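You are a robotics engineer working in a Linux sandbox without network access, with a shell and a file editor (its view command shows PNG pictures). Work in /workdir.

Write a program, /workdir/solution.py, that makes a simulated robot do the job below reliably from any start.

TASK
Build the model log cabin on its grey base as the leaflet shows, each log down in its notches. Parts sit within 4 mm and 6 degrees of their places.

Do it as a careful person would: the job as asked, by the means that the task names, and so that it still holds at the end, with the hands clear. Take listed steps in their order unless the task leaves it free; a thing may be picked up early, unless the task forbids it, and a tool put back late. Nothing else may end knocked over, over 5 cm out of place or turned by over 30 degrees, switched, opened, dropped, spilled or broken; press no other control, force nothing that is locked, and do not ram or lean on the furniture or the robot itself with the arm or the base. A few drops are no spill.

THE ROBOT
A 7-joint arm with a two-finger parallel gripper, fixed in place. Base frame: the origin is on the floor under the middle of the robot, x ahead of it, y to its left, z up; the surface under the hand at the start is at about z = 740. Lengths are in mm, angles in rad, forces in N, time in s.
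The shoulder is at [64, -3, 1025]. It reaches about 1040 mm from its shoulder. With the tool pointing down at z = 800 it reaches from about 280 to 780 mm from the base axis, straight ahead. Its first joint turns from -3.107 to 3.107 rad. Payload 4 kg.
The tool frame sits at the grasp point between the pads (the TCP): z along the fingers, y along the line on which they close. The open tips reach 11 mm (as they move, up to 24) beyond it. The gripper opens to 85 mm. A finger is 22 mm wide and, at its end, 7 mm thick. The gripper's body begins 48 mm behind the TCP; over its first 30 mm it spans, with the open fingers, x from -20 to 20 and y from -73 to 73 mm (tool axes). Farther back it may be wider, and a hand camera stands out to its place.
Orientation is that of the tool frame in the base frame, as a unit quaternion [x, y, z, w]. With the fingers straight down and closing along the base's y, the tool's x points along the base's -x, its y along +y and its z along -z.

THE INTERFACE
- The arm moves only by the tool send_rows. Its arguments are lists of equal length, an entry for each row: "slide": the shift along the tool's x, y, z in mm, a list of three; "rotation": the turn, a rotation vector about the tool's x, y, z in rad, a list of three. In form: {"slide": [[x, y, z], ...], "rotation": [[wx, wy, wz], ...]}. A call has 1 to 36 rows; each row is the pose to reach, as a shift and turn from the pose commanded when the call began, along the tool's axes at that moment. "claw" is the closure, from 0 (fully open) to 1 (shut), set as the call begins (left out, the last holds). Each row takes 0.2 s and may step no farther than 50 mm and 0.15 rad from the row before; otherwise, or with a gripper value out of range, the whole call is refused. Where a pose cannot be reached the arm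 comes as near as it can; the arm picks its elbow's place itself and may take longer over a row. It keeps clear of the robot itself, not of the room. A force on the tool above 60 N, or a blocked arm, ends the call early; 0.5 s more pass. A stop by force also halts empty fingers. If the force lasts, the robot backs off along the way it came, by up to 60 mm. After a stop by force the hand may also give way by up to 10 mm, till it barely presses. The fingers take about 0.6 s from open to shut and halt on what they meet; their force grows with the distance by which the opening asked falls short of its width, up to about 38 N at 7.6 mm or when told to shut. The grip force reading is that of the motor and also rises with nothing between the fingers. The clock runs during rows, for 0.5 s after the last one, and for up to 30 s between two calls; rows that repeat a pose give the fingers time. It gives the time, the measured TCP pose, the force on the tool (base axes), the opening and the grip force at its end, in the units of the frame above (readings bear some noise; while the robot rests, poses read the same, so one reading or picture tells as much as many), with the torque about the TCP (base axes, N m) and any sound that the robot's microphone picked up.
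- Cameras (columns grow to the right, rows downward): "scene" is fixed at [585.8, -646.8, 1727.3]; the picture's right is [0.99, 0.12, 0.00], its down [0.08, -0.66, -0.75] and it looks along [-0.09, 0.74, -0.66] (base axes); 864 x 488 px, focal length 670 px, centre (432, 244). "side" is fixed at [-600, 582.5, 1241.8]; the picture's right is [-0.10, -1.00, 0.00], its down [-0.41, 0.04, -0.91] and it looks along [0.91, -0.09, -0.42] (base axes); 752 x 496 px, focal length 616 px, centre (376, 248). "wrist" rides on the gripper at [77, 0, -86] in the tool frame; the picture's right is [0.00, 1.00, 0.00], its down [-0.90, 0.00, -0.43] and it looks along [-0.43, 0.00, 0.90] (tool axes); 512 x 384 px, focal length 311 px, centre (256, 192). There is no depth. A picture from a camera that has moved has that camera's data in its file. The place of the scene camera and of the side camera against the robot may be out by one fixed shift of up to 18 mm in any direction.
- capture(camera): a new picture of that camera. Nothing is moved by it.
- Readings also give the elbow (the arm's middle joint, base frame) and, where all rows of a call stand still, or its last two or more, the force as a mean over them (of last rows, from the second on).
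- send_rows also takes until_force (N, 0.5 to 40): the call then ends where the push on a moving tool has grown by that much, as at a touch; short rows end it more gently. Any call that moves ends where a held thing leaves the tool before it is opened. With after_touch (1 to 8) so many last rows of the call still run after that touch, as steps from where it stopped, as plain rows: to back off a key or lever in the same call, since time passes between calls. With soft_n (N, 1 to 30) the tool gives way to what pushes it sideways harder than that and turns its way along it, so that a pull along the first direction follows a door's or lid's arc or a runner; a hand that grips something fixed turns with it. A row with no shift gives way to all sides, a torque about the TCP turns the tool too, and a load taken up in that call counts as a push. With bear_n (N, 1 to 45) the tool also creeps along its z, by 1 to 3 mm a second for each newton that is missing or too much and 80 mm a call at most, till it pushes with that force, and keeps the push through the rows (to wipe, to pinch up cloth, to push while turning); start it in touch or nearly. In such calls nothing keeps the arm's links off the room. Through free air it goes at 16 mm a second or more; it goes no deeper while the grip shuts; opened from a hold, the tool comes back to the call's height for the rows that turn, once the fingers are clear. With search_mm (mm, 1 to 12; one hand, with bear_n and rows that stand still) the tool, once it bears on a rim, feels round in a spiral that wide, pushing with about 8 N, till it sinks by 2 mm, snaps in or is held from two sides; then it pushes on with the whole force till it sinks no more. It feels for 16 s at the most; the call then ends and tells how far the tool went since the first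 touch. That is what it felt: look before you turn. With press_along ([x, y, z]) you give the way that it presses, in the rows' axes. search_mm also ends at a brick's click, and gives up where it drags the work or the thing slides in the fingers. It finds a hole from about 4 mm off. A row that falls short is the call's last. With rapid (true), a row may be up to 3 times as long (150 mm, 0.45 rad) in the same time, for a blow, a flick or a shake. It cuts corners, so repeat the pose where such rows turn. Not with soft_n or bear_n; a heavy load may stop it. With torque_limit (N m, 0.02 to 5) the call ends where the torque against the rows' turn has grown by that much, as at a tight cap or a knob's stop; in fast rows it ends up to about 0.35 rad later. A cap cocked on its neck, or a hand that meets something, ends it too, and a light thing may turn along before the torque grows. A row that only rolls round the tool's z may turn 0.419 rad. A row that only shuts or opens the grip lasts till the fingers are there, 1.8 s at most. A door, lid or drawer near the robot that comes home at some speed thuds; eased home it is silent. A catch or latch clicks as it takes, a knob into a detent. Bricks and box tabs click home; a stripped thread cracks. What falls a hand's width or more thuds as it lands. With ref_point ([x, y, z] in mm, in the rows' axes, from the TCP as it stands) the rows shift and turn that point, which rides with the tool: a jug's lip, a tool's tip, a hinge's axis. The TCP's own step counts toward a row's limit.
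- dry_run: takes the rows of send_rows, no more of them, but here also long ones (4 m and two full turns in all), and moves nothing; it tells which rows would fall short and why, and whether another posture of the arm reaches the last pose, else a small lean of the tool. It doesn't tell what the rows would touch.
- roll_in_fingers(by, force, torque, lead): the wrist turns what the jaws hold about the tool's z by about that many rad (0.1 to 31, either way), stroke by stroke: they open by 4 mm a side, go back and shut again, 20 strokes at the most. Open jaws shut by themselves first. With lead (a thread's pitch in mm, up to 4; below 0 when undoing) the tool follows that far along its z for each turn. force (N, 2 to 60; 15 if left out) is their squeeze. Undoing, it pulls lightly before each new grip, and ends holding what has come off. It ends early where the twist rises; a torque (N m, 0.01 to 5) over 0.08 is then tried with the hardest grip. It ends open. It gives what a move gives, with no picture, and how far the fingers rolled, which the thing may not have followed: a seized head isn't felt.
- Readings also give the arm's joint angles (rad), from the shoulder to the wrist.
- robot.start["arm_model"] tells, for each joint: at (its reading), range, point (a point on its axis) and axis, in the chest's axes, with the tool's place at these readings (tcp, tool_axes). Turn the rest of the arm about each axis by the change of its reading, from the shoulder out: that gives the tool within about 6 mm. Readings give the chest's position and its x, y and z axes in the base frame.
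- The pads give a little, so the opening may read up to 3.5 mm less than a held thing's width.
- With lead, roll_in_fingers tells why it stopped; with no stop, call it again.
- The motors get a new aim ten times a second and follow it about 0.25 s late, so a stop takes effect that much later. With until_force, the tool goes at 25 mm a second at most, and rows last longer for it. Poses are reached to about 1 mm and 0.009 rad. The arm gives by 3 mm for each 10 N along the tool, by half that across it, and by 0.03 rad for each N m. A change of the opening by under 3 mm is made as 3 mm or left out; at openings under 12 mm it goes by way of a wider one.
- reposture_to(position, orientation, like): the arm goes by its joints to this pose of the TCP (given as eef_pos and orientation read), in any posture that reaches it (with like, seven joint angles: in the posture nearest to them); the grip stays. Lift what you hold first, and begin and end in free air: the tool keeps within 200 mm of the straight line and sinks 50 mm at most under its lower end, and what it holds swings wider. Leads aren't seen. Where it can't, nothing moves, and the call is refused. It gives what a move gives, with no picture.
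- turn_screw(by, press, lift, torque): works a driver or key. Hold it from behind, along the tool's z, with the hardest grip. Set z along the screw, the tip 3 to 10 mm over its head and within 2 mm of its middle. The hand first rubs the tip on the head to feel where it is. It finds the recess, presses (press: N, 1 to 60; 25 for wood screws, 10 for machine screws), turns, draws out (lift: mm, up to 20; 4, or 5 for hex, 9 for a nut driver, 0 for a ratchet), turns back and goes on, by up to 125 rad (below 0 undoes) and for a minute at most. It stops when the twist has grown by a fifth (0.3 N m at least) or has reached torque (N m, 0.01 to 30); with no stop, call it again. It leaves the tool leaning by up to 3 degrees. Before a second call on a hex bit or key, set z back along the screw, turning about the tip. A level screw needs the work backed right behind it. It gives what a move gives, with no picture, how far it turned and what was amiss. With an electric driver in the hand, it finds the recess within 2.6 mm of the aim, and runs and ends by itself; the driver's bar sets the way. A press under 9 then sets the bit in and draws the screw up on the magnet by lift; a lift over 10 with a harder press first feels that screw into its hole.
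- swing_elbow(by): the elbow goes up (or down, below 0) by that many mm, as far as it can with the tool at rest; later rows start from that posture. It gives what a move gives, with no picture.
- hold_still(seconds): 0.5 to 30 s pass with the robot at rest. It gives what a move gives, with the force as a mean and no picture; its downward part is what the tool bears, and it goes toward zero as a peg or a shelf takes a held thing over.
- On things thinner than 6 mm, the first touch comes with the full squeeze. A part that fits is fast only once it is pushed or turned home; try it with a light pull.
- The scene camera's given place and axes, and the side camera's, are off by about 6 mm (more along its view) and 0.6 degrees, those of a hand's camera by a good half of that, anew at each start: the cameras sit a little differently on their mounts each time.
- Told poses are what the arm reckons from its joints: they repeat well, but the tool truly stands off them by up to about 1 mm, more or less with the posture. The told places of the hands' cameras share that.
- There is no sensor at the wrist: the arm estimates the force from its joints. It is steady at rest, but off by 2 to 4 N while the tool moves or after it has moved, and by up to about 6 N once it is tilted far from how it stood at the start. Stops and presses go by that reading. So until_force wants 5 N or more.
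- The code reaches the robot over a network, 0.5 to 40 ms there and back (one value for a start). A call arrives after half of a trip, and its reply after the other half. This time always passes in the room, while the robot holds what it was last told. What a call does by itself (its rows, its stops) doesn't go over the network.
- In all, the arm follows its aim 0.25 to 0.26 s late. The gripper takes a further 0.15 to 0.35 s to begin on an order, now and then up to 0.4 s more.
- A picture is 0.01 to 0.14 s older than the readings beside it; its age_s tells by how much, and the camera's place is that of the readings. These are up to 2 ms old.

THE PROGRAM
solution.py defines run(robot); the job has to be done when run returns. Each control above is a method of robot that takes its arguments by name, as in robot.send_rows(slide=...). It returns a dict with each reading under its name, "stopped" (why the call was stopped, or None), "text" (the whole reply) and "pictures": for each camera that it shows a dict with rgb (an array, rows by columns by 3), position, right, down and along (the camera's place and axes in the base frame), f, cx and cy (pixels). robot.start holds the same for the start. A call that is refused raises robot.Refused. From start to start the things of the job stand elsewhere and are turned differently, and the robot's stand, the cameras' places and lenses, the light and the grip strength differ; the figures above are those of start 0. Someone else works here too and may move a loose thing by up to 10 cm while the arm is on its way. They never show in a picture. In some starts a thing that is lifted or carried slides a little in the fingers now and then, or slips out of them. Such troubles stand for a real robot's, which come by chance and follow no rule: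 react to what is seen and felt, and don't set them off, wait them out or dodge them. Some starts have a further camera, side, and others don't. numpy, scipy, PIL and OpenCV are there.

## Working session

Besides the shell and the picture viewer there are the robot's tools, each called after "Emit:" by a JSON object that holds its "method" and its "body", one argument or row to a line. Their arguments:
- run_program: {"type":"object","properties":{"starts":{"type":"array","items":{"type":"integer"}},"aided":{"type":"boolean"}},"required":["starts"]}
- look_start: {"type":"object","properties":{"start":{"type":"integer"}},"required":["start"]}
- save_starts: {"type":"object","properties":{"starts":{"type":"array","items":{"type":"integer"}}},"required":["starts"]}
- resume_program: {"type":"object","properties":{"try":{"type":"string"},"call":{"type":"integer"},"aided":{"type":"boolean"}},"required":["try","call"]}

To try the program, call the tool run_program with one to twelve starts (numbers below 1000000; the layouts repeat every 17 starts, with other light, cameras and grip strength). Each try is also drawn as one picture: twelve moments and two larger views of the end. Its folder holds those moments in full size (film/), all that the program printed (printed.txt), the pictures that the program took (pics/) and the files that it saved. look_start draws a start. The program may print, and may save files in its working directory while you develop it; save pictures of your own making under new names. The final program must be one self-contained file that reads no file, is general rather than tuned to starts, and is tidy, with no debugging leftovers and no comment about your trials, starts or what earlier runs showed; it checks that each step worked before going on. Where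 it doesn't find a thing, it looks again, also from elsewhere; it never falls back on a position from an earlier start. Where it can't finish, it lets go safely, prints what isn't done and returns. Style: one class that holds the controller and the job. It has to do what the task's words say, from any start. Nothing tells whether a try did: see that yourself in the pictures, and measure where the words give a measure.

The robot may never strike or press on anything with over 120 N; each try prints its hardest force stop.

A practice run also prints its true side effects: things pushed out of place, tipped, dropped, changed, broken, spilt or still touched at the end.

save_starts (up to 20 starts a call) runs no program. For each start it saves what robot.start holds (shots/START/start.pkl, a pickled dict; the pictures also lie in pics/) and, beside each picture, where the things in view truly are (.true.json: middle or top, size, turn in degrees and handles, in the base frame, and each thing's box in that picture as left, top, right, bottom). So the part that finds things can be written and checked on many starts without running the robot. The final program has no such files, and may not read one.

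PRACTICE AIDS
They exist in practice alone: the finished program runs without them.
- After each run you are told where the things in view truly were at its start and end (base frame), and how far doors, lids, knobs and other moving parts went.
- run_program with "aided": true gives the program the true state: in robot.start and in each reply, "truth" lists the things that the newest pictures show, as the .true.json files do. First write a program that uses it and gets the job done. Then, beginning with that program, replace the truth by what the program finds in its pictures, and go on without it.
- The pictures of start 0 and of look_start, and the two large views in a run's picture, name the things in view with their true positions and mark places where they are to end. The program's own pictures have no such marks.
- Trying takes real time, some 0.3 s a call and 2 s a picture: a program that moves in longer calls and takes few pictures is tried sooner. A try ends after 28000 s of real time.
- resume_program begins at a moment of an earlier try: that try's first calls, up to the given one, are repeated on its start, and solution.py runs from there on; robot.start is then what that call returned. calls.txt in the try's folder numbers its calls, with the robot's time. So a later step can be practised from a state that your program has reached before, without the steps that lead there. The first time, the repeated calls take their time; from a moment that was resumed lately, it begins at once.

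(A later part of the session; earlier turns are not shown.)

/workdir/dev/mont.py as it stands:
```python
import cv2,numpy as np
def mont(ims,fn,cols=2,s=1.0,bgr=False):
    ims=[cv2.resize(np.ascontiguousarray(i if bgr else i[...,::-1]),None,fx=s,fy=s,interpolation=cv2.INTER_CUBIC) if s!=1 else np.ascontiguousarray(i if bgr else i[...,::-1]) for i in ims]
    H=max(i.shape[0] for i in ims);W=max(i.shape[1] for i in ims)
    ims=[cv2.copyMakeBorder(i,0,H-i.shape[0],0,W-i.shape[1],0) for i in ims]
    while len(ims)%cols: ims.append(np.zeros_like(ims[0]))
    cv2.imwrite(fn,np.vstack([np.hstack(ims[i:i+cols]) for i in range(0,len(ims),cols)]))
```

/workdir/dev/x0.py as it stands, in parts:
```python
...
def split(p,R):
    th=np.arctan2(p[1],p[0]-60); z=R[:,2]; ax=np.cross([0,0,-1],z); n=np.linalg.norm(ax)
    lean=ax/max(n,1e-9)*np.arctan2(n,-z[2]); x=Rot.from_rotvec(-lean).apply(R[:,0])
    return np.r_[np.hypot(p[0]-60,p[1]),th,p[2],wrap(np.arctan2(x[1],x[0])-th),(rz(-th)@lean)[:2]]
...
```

```bash
cd /workdir; cat > dev/geo.py <<'E'
import itertools
from types import SimpleNamespace as Record

import cv2
import numpy as np
from scipy.spatial import ConvexHull
from scipy.spatial.transform import Rotation


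def pose(position=(0, 0, 0), turn=(0, 0, 0)):
    """A 4 x 4 pose from a position and a rotation vector."""
    T = np.eye(4)
    T[:3, :3] = Rotation.from_rotvec(turn).as_matrix()
    T[:3, 3] = position
    return T


def flat(x, y, z, yaw=0.0):
    """A level pose."""
    return pose((x, y, z), (0, 0, yaw))


def apply(T, points):
    return np.asarray(points) @ T[:3, :3].T + T[:3, 3]


def inv(T):
    return np.linalg.inv(T)


def twist(T):
    """Position and rotation vector of a pose."""
    return np.r_[T[:3, 3], Rotation.from_matrix(T[:3, :3]).as_rotvec()]


def yaw_of(T):
    return np.arctan2(T[1, 0], T[0, 0])


def wrap(angle, period=2 * np.pi):
    return (angle + period / 2) % period - period / 2


def box(xs, ys, zs):
    return np.array(list(itertools.product(xs, ys, zs)), float)


def bar(xs, section):
    """A prism along x with the given (y, z) section."""
    return np.array([(x, y, z) for x in xs for y, z in section], float)


def solid(pieces, step=4.0):
    """A union of convex pieces: their planes, and points along the union's edges."""
    planes, edges = [], []
    for corners in pieces:
        faces = ConvexHull(corners).equations
        faces = faces[np.unique(faces.round(3) + 0.0, axis=0, return_index=True)[1]]
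        planes.append(faces)
        on = np.abs(corners @ faces[:, :3].T + faces[:, 3]) < 1e-2
        for i, j in itertools.combinations(range(len(corners)), 2):
            length = np.linalg.norm(corners[j] - corners[i])
            if (on[i] & on[j]).sum() >= 2 and length > 2.5:
                n = max(2, round(length / step))
                along = (corners[j] - corners[i]) / length
                edges += [np.r_[corners[i] + along * length * (k + 0.5) / n, along] for k in range(n)]
    most = max(map(len, planes))
    shape = Record(pieces=pieces, corners=np.vstack(pieces),
                   planes=np.array([np.resize(p, (most, 4)) for p in planes]))
    edges = np.array(edges)
    edges = edges[np.unique(edges[:, :3].round(1), axis=0, return_index=True)[1]]
    points, along = edges[:, :3], edges[:, 3:]
    u = np.cross(along, (0.31, 0.57, 0.76))
    u /= np.linalg.norm(u, axis=1, keepdims=True)
    turn = np.linspace(0, 2 * np.pi, 72, endpoint=False)[:, None]
    ring = u[:, None] * np.cos(turn) + np.cross(along, u)[:, None] * np.sin(turn)
    inside = depth(shape, (points[:, None] + 0.2 * ring).reshape(-1, 3)).reshape(len(points), -1) > -1e-6
    count = inside.sum(1)
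    real = (np.abs(count - 36) > 3) & (count < 70) & (count > 0)
    rows = np.arange(len(points))
    sides = np.stack([ring[rows, (inside & ~np.roll(inside, k, 1)).argmax(1)] for k in (1, -1)], 1)
    reach = np.arange(0.5, 6.1, 0.5)
    probes = points[:, None, None] + sides[:, :, None] * reach[:, None]
    level = depth(shape, probes.reshape(-1, 3)).reshape(probes.shape[:3])
    width = 0.5 + 0.5 * np.cumprod(np.abs(level) < 0.1 + 0.09 * reach, axis=2).sum(2)
    shape.points, shape.along, shape.sides = points[real], along[real], (sides * width[..., None])[real]
    return shape


def depth(shape, points):
    """How deep the points lie in a solid; below zero outside."""
    planes = shape.planes
    return -(np.tensordot(points, planes[..., :3], (1, 2)) + planes[..., 3]).max(2).min(1)


def blocks(shape, eye, points, slack=0.4):
    """Which of the points a solid hides from the eye (all in the solid's frame)."""
    planes = shape.planes
    start = planes[..., :3] @ eye + planes[..., 3] + slack * 0.2
    rate = np.tensordot(points - eye, planes[..., :3], (1, 2))
    rate[np.abs(rate) < 1e-9] = 1e-9
    t = -start / rate
    enter = np.where(rate < 0, t, 0).max(2)
    leave = np.where(rate > 0, t, 9).min(2)
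    return ((enter < leave) & (enter < 1 - slack / np.linalg.norm(points - eye, axis=1)[:, None])).any(1)
E
cat > dev/meas.py <<'E'
import sys,pickle; sys.path.insert(0,'/workdir/dev')
from geo import *
from mont import mont
np.set_printoptions(suppress=True,precision=2,linewidth=170)
def octa(h=11,cut=None,lo=None):
    a=11*np.tan(np.pi/8)
    if cut: s=[(11,a),(11-(cut-a),cut)]
    else: s=[(11,a),(a,11)]
    up=[(sy*y,z) for y,z in s for sy in (1,-1)]
    return up+([(y,-z) for y,z in up] if lo is None else [(11,lo),(-11,lo)])
def log(x0,x1,notches,w=24,lo=None,cut=5.5):
    xs=[x0]+[n+s*w/2 for n in notches for s in (-1,1)]+[x1]
    return [bar(xs[i:i+2],octa(cut=cut if i%2 else None,lo=lo)) for i in range(len(xs)-1)]
def mkview(c,opening=85):
    T=np.eye(4); R=np.column_stack([c['right'],c['down'],c['along']]); T[:3,:3]=Rotation.from_matrix(R).as_matrix(); T[:3,3]=c['position']
    L=np.log(cv2.GaussianBlur(c['rgb'].astype(np.float32),(0,0),0.6)+10)
    F=np.dstack([L.mean(2),2.5*(L[...,0]-L[...,1]),1.5*(L[...,1]-L[...,2])])
    return Record(told=T,f=c['f'],c=np.array([c['cx'],c['cy']])+OFF,F=F,rgb=c['rgb'],opening=opening,own=np.eye(4))
OFF=-0.5
MOUNT=np.eye(4); MOUNT[:3,:3]=np.column_stack([[0,1,0],[-.9027,0,-.4303],[-.4303,0,.9027]]); MOUNT[:3,:3]=Rotation.from_matrix(MOUNT[:3,:3]).as_matrix(); MOUNT[:3,3]=[76.8,0,-86.1]
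def tip(w): return 11+np.sqrt(57.5**2-(w/2-5.5)**2)-44
def fingers(w,g=0):
    e=tip(w); P=[]
    for s in (1,-1):
        P.append(box((-11-g,11+g),(s*(w/2-g),s*(w/2+7+g)),(e-37.5,e+g)))
        if g: P.append(np.vstack([box((-14,14),(s*w/2,s*(w/2+12)),(e-10,)),box((-22,22),(s*(w/2-3),s*(w/2+50)),(e-45,e-90))]))
    return P
def proj(v,Y): return v.f*Y[...,:2]/Y[...,2:]+v.c
def samples(v,C,shape,T,occ):
    A=inv(C)@T; Y=apply(A,shape.points); u=proj(v,Y); H,W=v.F.shape[:2]
    ok=(Y[:,2]>20)&(u[:,0]>4)&(u[:,0]<W-5)&(u[:,1]>4)&(u[:,1]<H-5)
    idx=np.flatnonzero(ok)
    for sh,To in [(shape,T)]+occ:
        if len(idx): idx=idx[~blocks(sh,apply(inv(To),C[:3,3]),apply(inv(To)@T,shape.points[idx]))]
    Y,u=Y[idx],u[idx]; t=proj(v,Y+shape.along[idx]@A[:3,:3].T)-u; tl=np.linalg.norm(t,axis=1); t/=tl[:,None]; n=np.c_[-t[:,1],t[:,0]]
    sd=np.einsum('ijk,ik->ij',proj(v,Y[:,None]+shape.sides[idx]@A[:3,:3].T)-u[:,None],n)
    sil=sd[:,0]*sd[:,1]>0
    keep=(tl>.3*v.f/Y[:,2])&(sil|(np.abs(sd).min(1)>2.5))
    g=np.c_[n,-(n*Y[:,:2]).sum(1)/Y[:,2]]*v.f/Y[:,2:]; gb=g@A[:3,:3]
    k=keep
    return Record(idx=idx[k],u=u[k],n=n[k],t=t[k],sil=sil[k],Jb=np.c_[gb,np.cross(shape.points[idx],gb)][k],Jc=-np.c_[g,np.cross(Y,g)][k])
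def profile(v,s,R):
    o=np.arange(-R-1,R+1.01,.5)
    P=[cv2.remap(v.F,(s.u[:,None]+s.n[:,None]*o[:,None]+k*s.t[:,None]).astype(np.float32),None,cv2.INTER_LINEAR,borderMode=cv2.BORDER_REPLICATE) for k in (-1.5,0,1.5)]
    m=sum(P)/3; gn=np.linalg.norm(m[:,4:]-m[:,:-4],axis=2); gt=np.linalg.norm((P[2]-P[0])[:,2:-2],axis=2)*2/3
    return o[2:-2],gn,gt
def peaks(v,s,R):
    o,gn,gt=profile(v,s,R+.5)
    a,b,c=gn[:,:-2],gn[:,1:-1],gn[:,2:]; o=o[1:-1]
    sc=np.where((b>=a)&(b>c),np.maximum(b-gt[:,1:-1],0),0); sc=sc/(sc+.15)
    j=(sc*np.exp(-.5*(o/(.6*R))**2)).argmax(1); i=np.arange(len(j))
    return o[j]+.25*(a-c)[i,j]/np.minimum((a-2*b+c)[i,j],-1e-6),sc[i,j]
def fit(V,B,cal,Rs=(8,5,3,2,2,2),calsig=(3,3,3,.01,.01,.01),own=(.3,.3,.3,.0005,.0005,.0005)):
    for R in Rs:
        n=6*(1+len(B)+len(V)); H=np.zeros((n,n)); b=np.zeros(n); out=[]
        for vi,v in enumerate(V):
            C=v.told@v.own@cal
            if not hasattr(v,'fg'): v.fg=solid(fingers(v.opening,2),50)
            tool=v.told@inv(MOUNT)
            for bi,x in enumerate(B):
                T=tool@x.T if getattr(x,'held',0) else x.T
                sh=x.shape(v) if callable(x.shape) else x.shape
                occ=[] if getattr(x,'held',0) else [(v.fg,tool)]+[(y.shape,y.T) for y in B if y is not x and not getattr(y,'held',0)]
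                if np.linalg.norm(T[:3,3]-C[:3,3])>330: continue
                s=samples(v,C,sh,T,occ)
                if len(s.u)<3: continue
                r,w=peaks(v,s,R); w=w*(w>.15)/(1+(r/(.25*R))**2)**2/.7**2/4
                J=np.zeros((len(r),n)); J[:,:6]=s.Jc; J[:,6+6*bi:12+6*bi]=s.Jb
                if not getattr(x,'held',0): k=6*(1+len(B)+vi); J[:,k:k+6]=s.Jc
                H+=J.T@(J*w[:,None]); b+=J.T@(w*r); out.append((vi,bi,s,r,w))
        sig=np.concatenate([calsig]+[x.sig for x in B]+[own]*len(V)); x0=np.concatenate([twist(cal)]+[np.zeros(6) for x in B]+[twist(v.own) for v in V])
        if not np.any(np.array(calsig)>1e-3): x0[:6]=0
        sig=np.maximum(sig,1e-7); d=np.linalg.solve(H+np.diag(sig**-2),b-x0/sig**2).reshape(-1,6)
        cal=cal@pose(d[0,:3],d[0,3:])
        for x,e in zip(B,d[1:]): x.T=x.T@pose(e[:3],e[3:])
        for v,e in zip(V,d[1+len(B):]): v.own=v.own@pose(e[:3],e[3:])
    return cal,out
def draw(v,vi,out,k=2,crop=None):
    im=cv2.resize(v.rgb,None,fx=k,fy=k,interpolation=cv2.INTER_CUBIC)
    for i,bi,s,r,w in out:
        if i==vi:
            for u,t,rr in zip(s.u,s.t,r):
                p=(u+.5)*k-.5; cv2.line(im,tuple(np.round((p-t*k*.7)*16).astype(int)),tuple(np.round((p+t*k*.7)*16).astype(int)),(0,255,255) if abs(rr)<.8 else (255,0,255),1,cv2.LINE_AA,4)
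    return im
def report(B,bi,out,shape=None,minn=8):
    sh=shape or B[bi].shape; G={}
    for i,b,s,r,w in out:
        if b!=bi: continue
        for j,k in enumerate(s.idx):
            a=sh.along[k]*np.sign(sh.along[k][np.abs(sh.along[k]).argmax()]); p=sh.points[k]; q=p-a*(p@a)
            G.setdefault((tuple(a.round(2)+0.),tuple(q.round(1)+0.)),[]).append(np.r_[s.Jb[j,:3],r[j],w[j]])
    for (a,q),L in sorted(G.items()):
        L=np.array(L); J,r,w=L[:,:3],L[:,3],L[:,4]
        if (w>.01).sum()<minn: continue
        H=J.T@(J*w[:,None])+np.eye(3)*.3; d=np.linalg.solve(H,J.T@(w*r))
        print('dir',np.array(a),'at',np.array(q),'off',d,'n',(w>.01).sum(),'sd',np.sqrt(np.diag(np.linalg.inv(H))).round(1))
E
cat > dev/m1.py <<'E'
from meas import *
S=pickle.load(open('/workdir/runs/003_start1/shots.pkl','rb'))
V=[mkview(s[1],s[4]) for s in S[:37]]
base=[box((-112,112),(-94,94),(0,14))]
sh=lambda P,y,z:[p+[0,y,z] for p in P]
base+=sh(log(-96,96,(-74,74),lo=0),52,14)+sh(log(-96,-23,(-74,),lo=0),-52,14)+sh(log(23,96,(74,),lo=0),-52,14)
base+=[box((-22,22),(-52+s*7,-52+s*14),(14,24)) for s in (1,-1)]
F=(50,50,0,0,0,.3)
B=[Record(shape=solid(base),T=flat(492,355,740,np.radians(-39)),sig=F)]
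LL=solid(log(-96,96,(-74,74))); CL=solid(log(-74,74,(-52,52)))
for x,y,a in [(544,-34,-52),(546,51,-45),(595,87,-43)]: B.append(Record(shape=LL,T=flat(x,y,751,np.radians(a)),sig=F))
for x,y,a in [(230,354,67),(176,417,51)]: B.append(Record(shape=CL,T=flat(x,y,751,np.radians(a)),sig=F))
cal,out=fit(V,B,np.eye(4),Rs=(10,8,6,4,3,3,3))
print(twist(cal)[:3],np.degrees(twist(cal)[3:]))
for x in B: print(x.T[:3,3],np.degrees(yaw_of(x.T)))
mont([draw(V[i],i,out) for i in (8,9,33,36)],'/workdir/tmp/a.png',2,.9)
E
cd dev; time python3 m1.py
```

```text
[-1.41  1.53 -1.24] [0.25 0.36 0.  ]
[491.92 355.19 740.  ] -38.98535088073066
[544.21 -33.36 751.  ] -52.3484392973337
[546.73  51.47 751.  ] -44.91097346365299
[594.88  86.68 751.  ] -42.97850009421944
[229.9  353.73 751.  ] 67.68463631216316
[176.24 415.49 751.  ] 50.80030680172239
real	0m4.043s
user	0m6.324s
sys	0m0.437s
```

View /workdir/tmp/a.png

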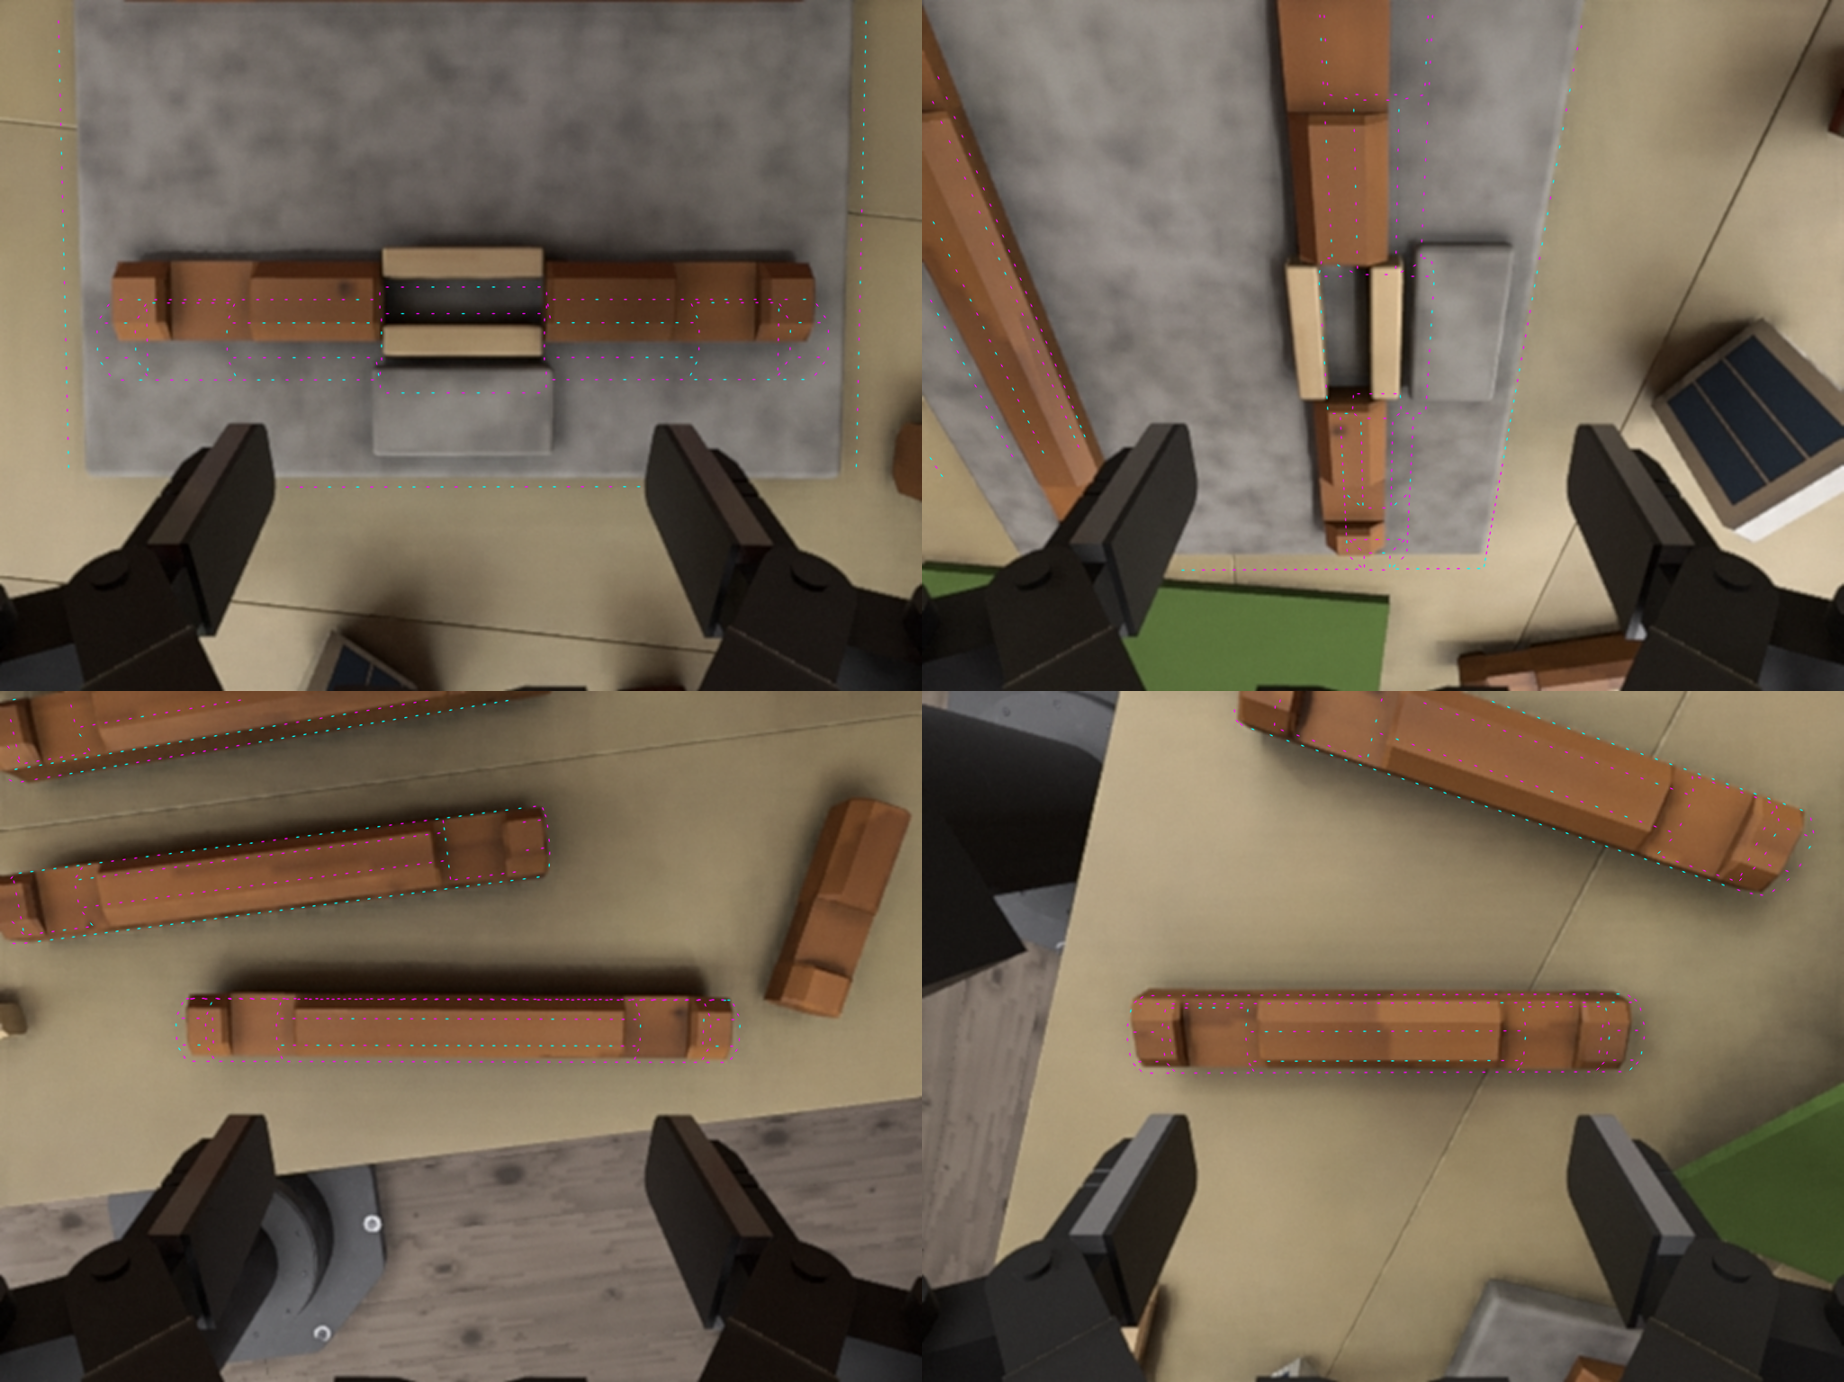

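```bash
cd /workdir/dev; cat > m2.py <<'E'
from meas import *
from scipy.optimize import least_squares
S=pickle.load(open('/workdir/runs/003_start1/shots.pkl','rb'))
V=[mkview(s[1],s[4]) for s in S[:37]]
F=(50,50,0,0,0,.3)
B=[Record(shape=solid([box((-112,112),(-94,94),(0,14))]),T=flat(492,355,740,np.radians(-39)),sig=F)]
LL=solid(log(-96,96,(-74,74))); CL=solid(log(-74,74,(-52,52)))
for x,y,a in [(544,-34,-52),(546,51,-45),(595,87,-43)]: B.append(Record(shape=LL,T=flat(x,y,751,np.radians(a)),sig=F))
for x,y,a in [(230,354,67),(176,417,51)]: B.append(Record(shape=CL,T=flat(x,y,751,np.radians(a)),sig=F))
cal=pose((-1.4,1.5,-6))
for k in range(3): cal,out=fit(V,B,cal,Rs=(10,8,6,4,3,3,3),calsig=(30,30,30,.1,.1,.1))
print(twist(cal)[:3],np.degrees(twist(cal)[3:]))
for x in B: print(x.T[:3,3],np.degrees(yaw_of(x.T)))
report(B,0,out); report(B,1,out)
print(np.std([twist(v.own)[:3] for v in V],0))
# radial residuals
U=np.vstack([s.u-V[0].c for i,b,s,r,w in out]);N=np.vstack([s.n for i,b,s,r,w in out]);r=np.concatenate([o[3] for o in out]);w=np.concatenate([o[4] for o in out])
rad=np.linalg.norm(U,axis=1); c=(U*N).sum(1)/rad
for a in range(0,320,40):
    m=(rad>a)&(rad<a+40); print(a,(w*c*r)[m].sum()/(w*c*c)[m].sum())
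mont([draw(V[i],i,out) for i in (6,2,33,36)],'/workdir/tmp/a.png',2,.9)
E
time python3 m2.py
```

```text
[-0.22  2.01 -7.61] [-0.31  0.08 -0.22]
[490.87 354.29 740.  ] -38.89442675894612
[543.94 -34.09 751.  ] -52.37861764674666
[545.98  50.3  751.  ] -44.949049858331584
[595.37  86.14 751.  ] -42.86064276715308
[229.46 351.4  751.  ] 67.47561352302006
[174.87 415.68 751.  ] 50.88674908734249
dir [0. 1. 0.] at [-112.    0.    0.] off [-0.1   0.   -0.05] n 10 sd [1.  1.8 1.6]
dir [0. 1. 0.] at [-112.    0.   14.] off [ 0.09  0.   -0.06] n 411 sd [0.1 1.8 0.2]
dir [0. 1. 0.] at [112.   0.   0.] off [ 0.04  0.   -0.09] n 16 sd [0.6 1.8 1.7]
dir [0. 1. 0.] at [112.   0.  14.] off [-0.12  0.   -0.06] n 371 sd [0.2 1.8 0.3]
dir [1. 0. 0.] at [  0. -94.   0.] off [-0.    0.09 -0.15] n 104 sd [1.8 0.2 0.6]
dir [1. 0. 0.] at [  0. -94.  14.] off [-0.    0.03 -0.07] n 654 sd [1.8 0.1 0.2]
dir [1. 0. 0.] at [ 0. 94. 14.] off [-0.   -0.02 -0.18] n 406 sd [1.8 0.1 0.3]
dir [0. 1. 0.] at [-86.    0.    5.5] off [-0.1  -0.   -0.34] n 8 sd [0.9 1.8 1.4]
dir [1. 0. 0.] at [  0.  -11.    4.6] off [-0.   -0.31  0.34] n 102 sd [1.8 0.2 1.5]
dir [1. 0. 0.] at [ 0.  11.  -4.6] off [ 0.    0.01 -0.05] n 82 sd [1.8 0.2 1.4]
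dir [1. 0. 0.] at [ 0.  11.   4.6] off [-0.    0.19  0.41] n 99 sd [1.8 0.1 1.1]
[0.16 0.17 0.14]
0 0.3457386332953013
40 0.0901913624677208
80 -0.10362700665731092
120 -0.07640968948640273
160 -0.03820903109635556
200 -0.02315850215790002
240 0.09591223129595154
280 -0.037971041389467365
real	0m5.058s
user	0m8.931s
sys	0m0.228s
```

View /workdir/tmp/a.png

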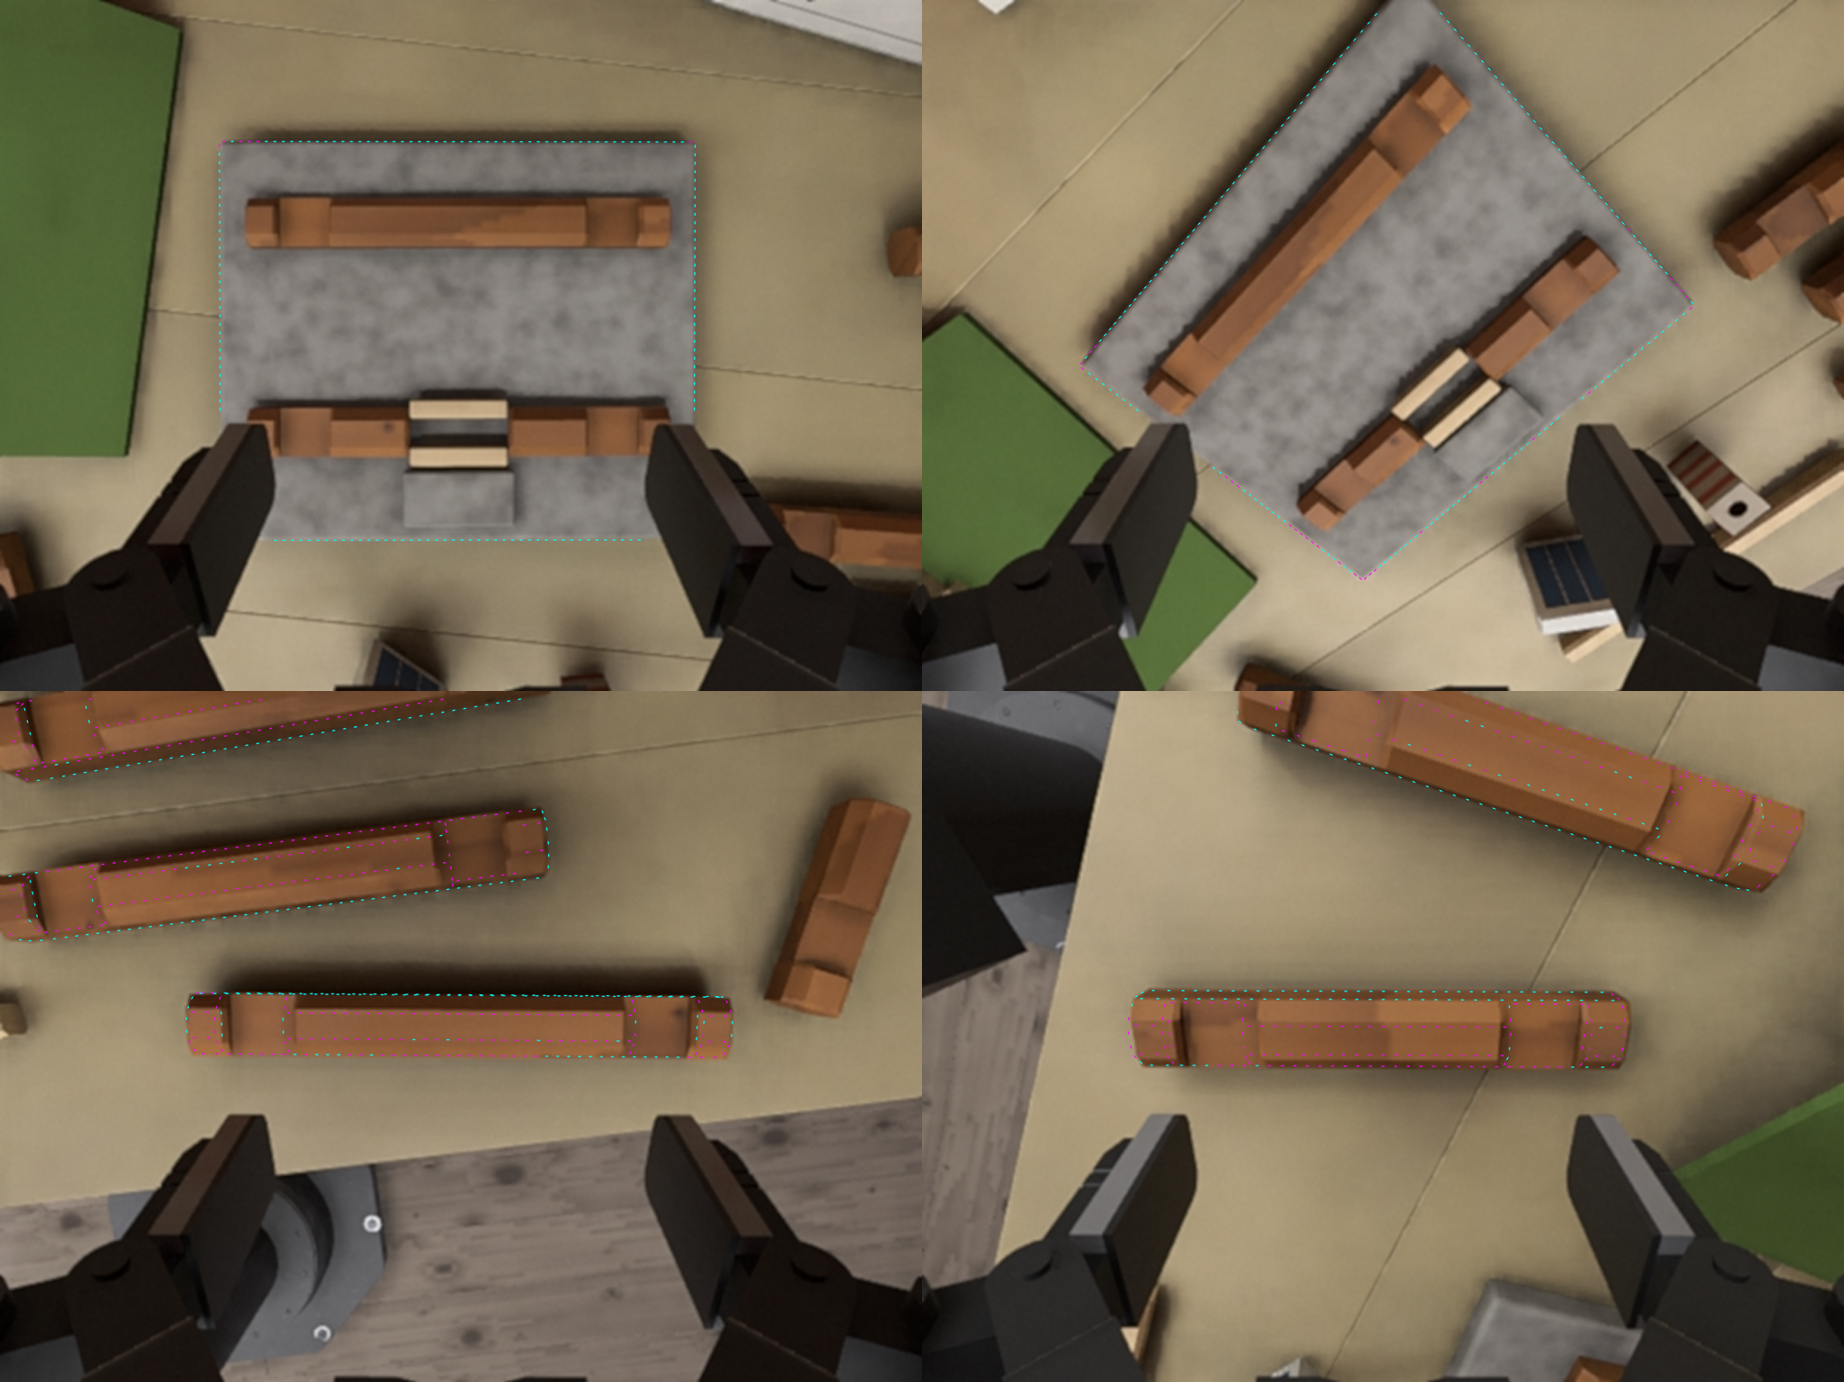

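```bash
cd /workdir/dev; cat >> meas.py <<'E'
def rect(v,cal,T,o,a,b,ra,rb,k=6,grid=10):
    A=np.arange(ra[0],ra[1],1/k); Bq=np.arange(rb[1],rb[0],-1/k)
    P=np.array(o,float)+A[None,:,None]*np.array(a,float)+Bq[:,None,None]*np.array(b,float)
    u=proj(v,apply(inv(v.told@v.own@cal)@T,P)).astype(np.float32)
    im=cv2.remap(v.rgb,u,None,cv2.INTER_CUBIC); im=np.clip(255*(im/220.)**.75,0,255).astype(np.uint8)
    for x in range(int(np.ceil(ra[0]/grid))*grid,ra[1],grid):
        X=int((x-ra[0])*k); cv2.putText(im,str(x),(X+2,12),0,.38,(0,0,255))
        im[::4,X]=(0,0,255)
    for y in range(int(np.floor(rb[0]/grid)+1)*grid,rb[1]+1,grid):
        Y=int((rb[1]-y)*k); cv2.putText(im,str(y),(0,Y-2),0,.38,(0,0,255)); im[Y,::4]=(0,0,255)
    return im
E
cat > m3.py <<'E'
exec(open('m2.py').read().split('print(twist')[0])
pickle.dump((cal,[v.own for v in V],[x.T for x in B]),open('cal1.pkl','wb'))
T=B[0].T
ims=[rect(V[8],cal,T,(0,0,25),(1,0,0),(0,1,0),(-115,115),(-97,-20),7),rect(V[6],cal,T,(0,0,25),(1,0,0),(0,1,0),(-115,115),(35,80),7),
rect(V[33],cal,B[1].T,(0,0,11),(1,0,0),(0,1,0),(-115,115),(-18,18),7),rect(V[36],cal,B[4].T,(0,0,11),(1,0,0),(0,1,0),(-115,115),(-18,18),7)]
cv2.imwrite('/workdir/tmp/a.png',np.vstack(ims)[...,::-1])
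E
python3 m3.py
```

```text
(no output)
```

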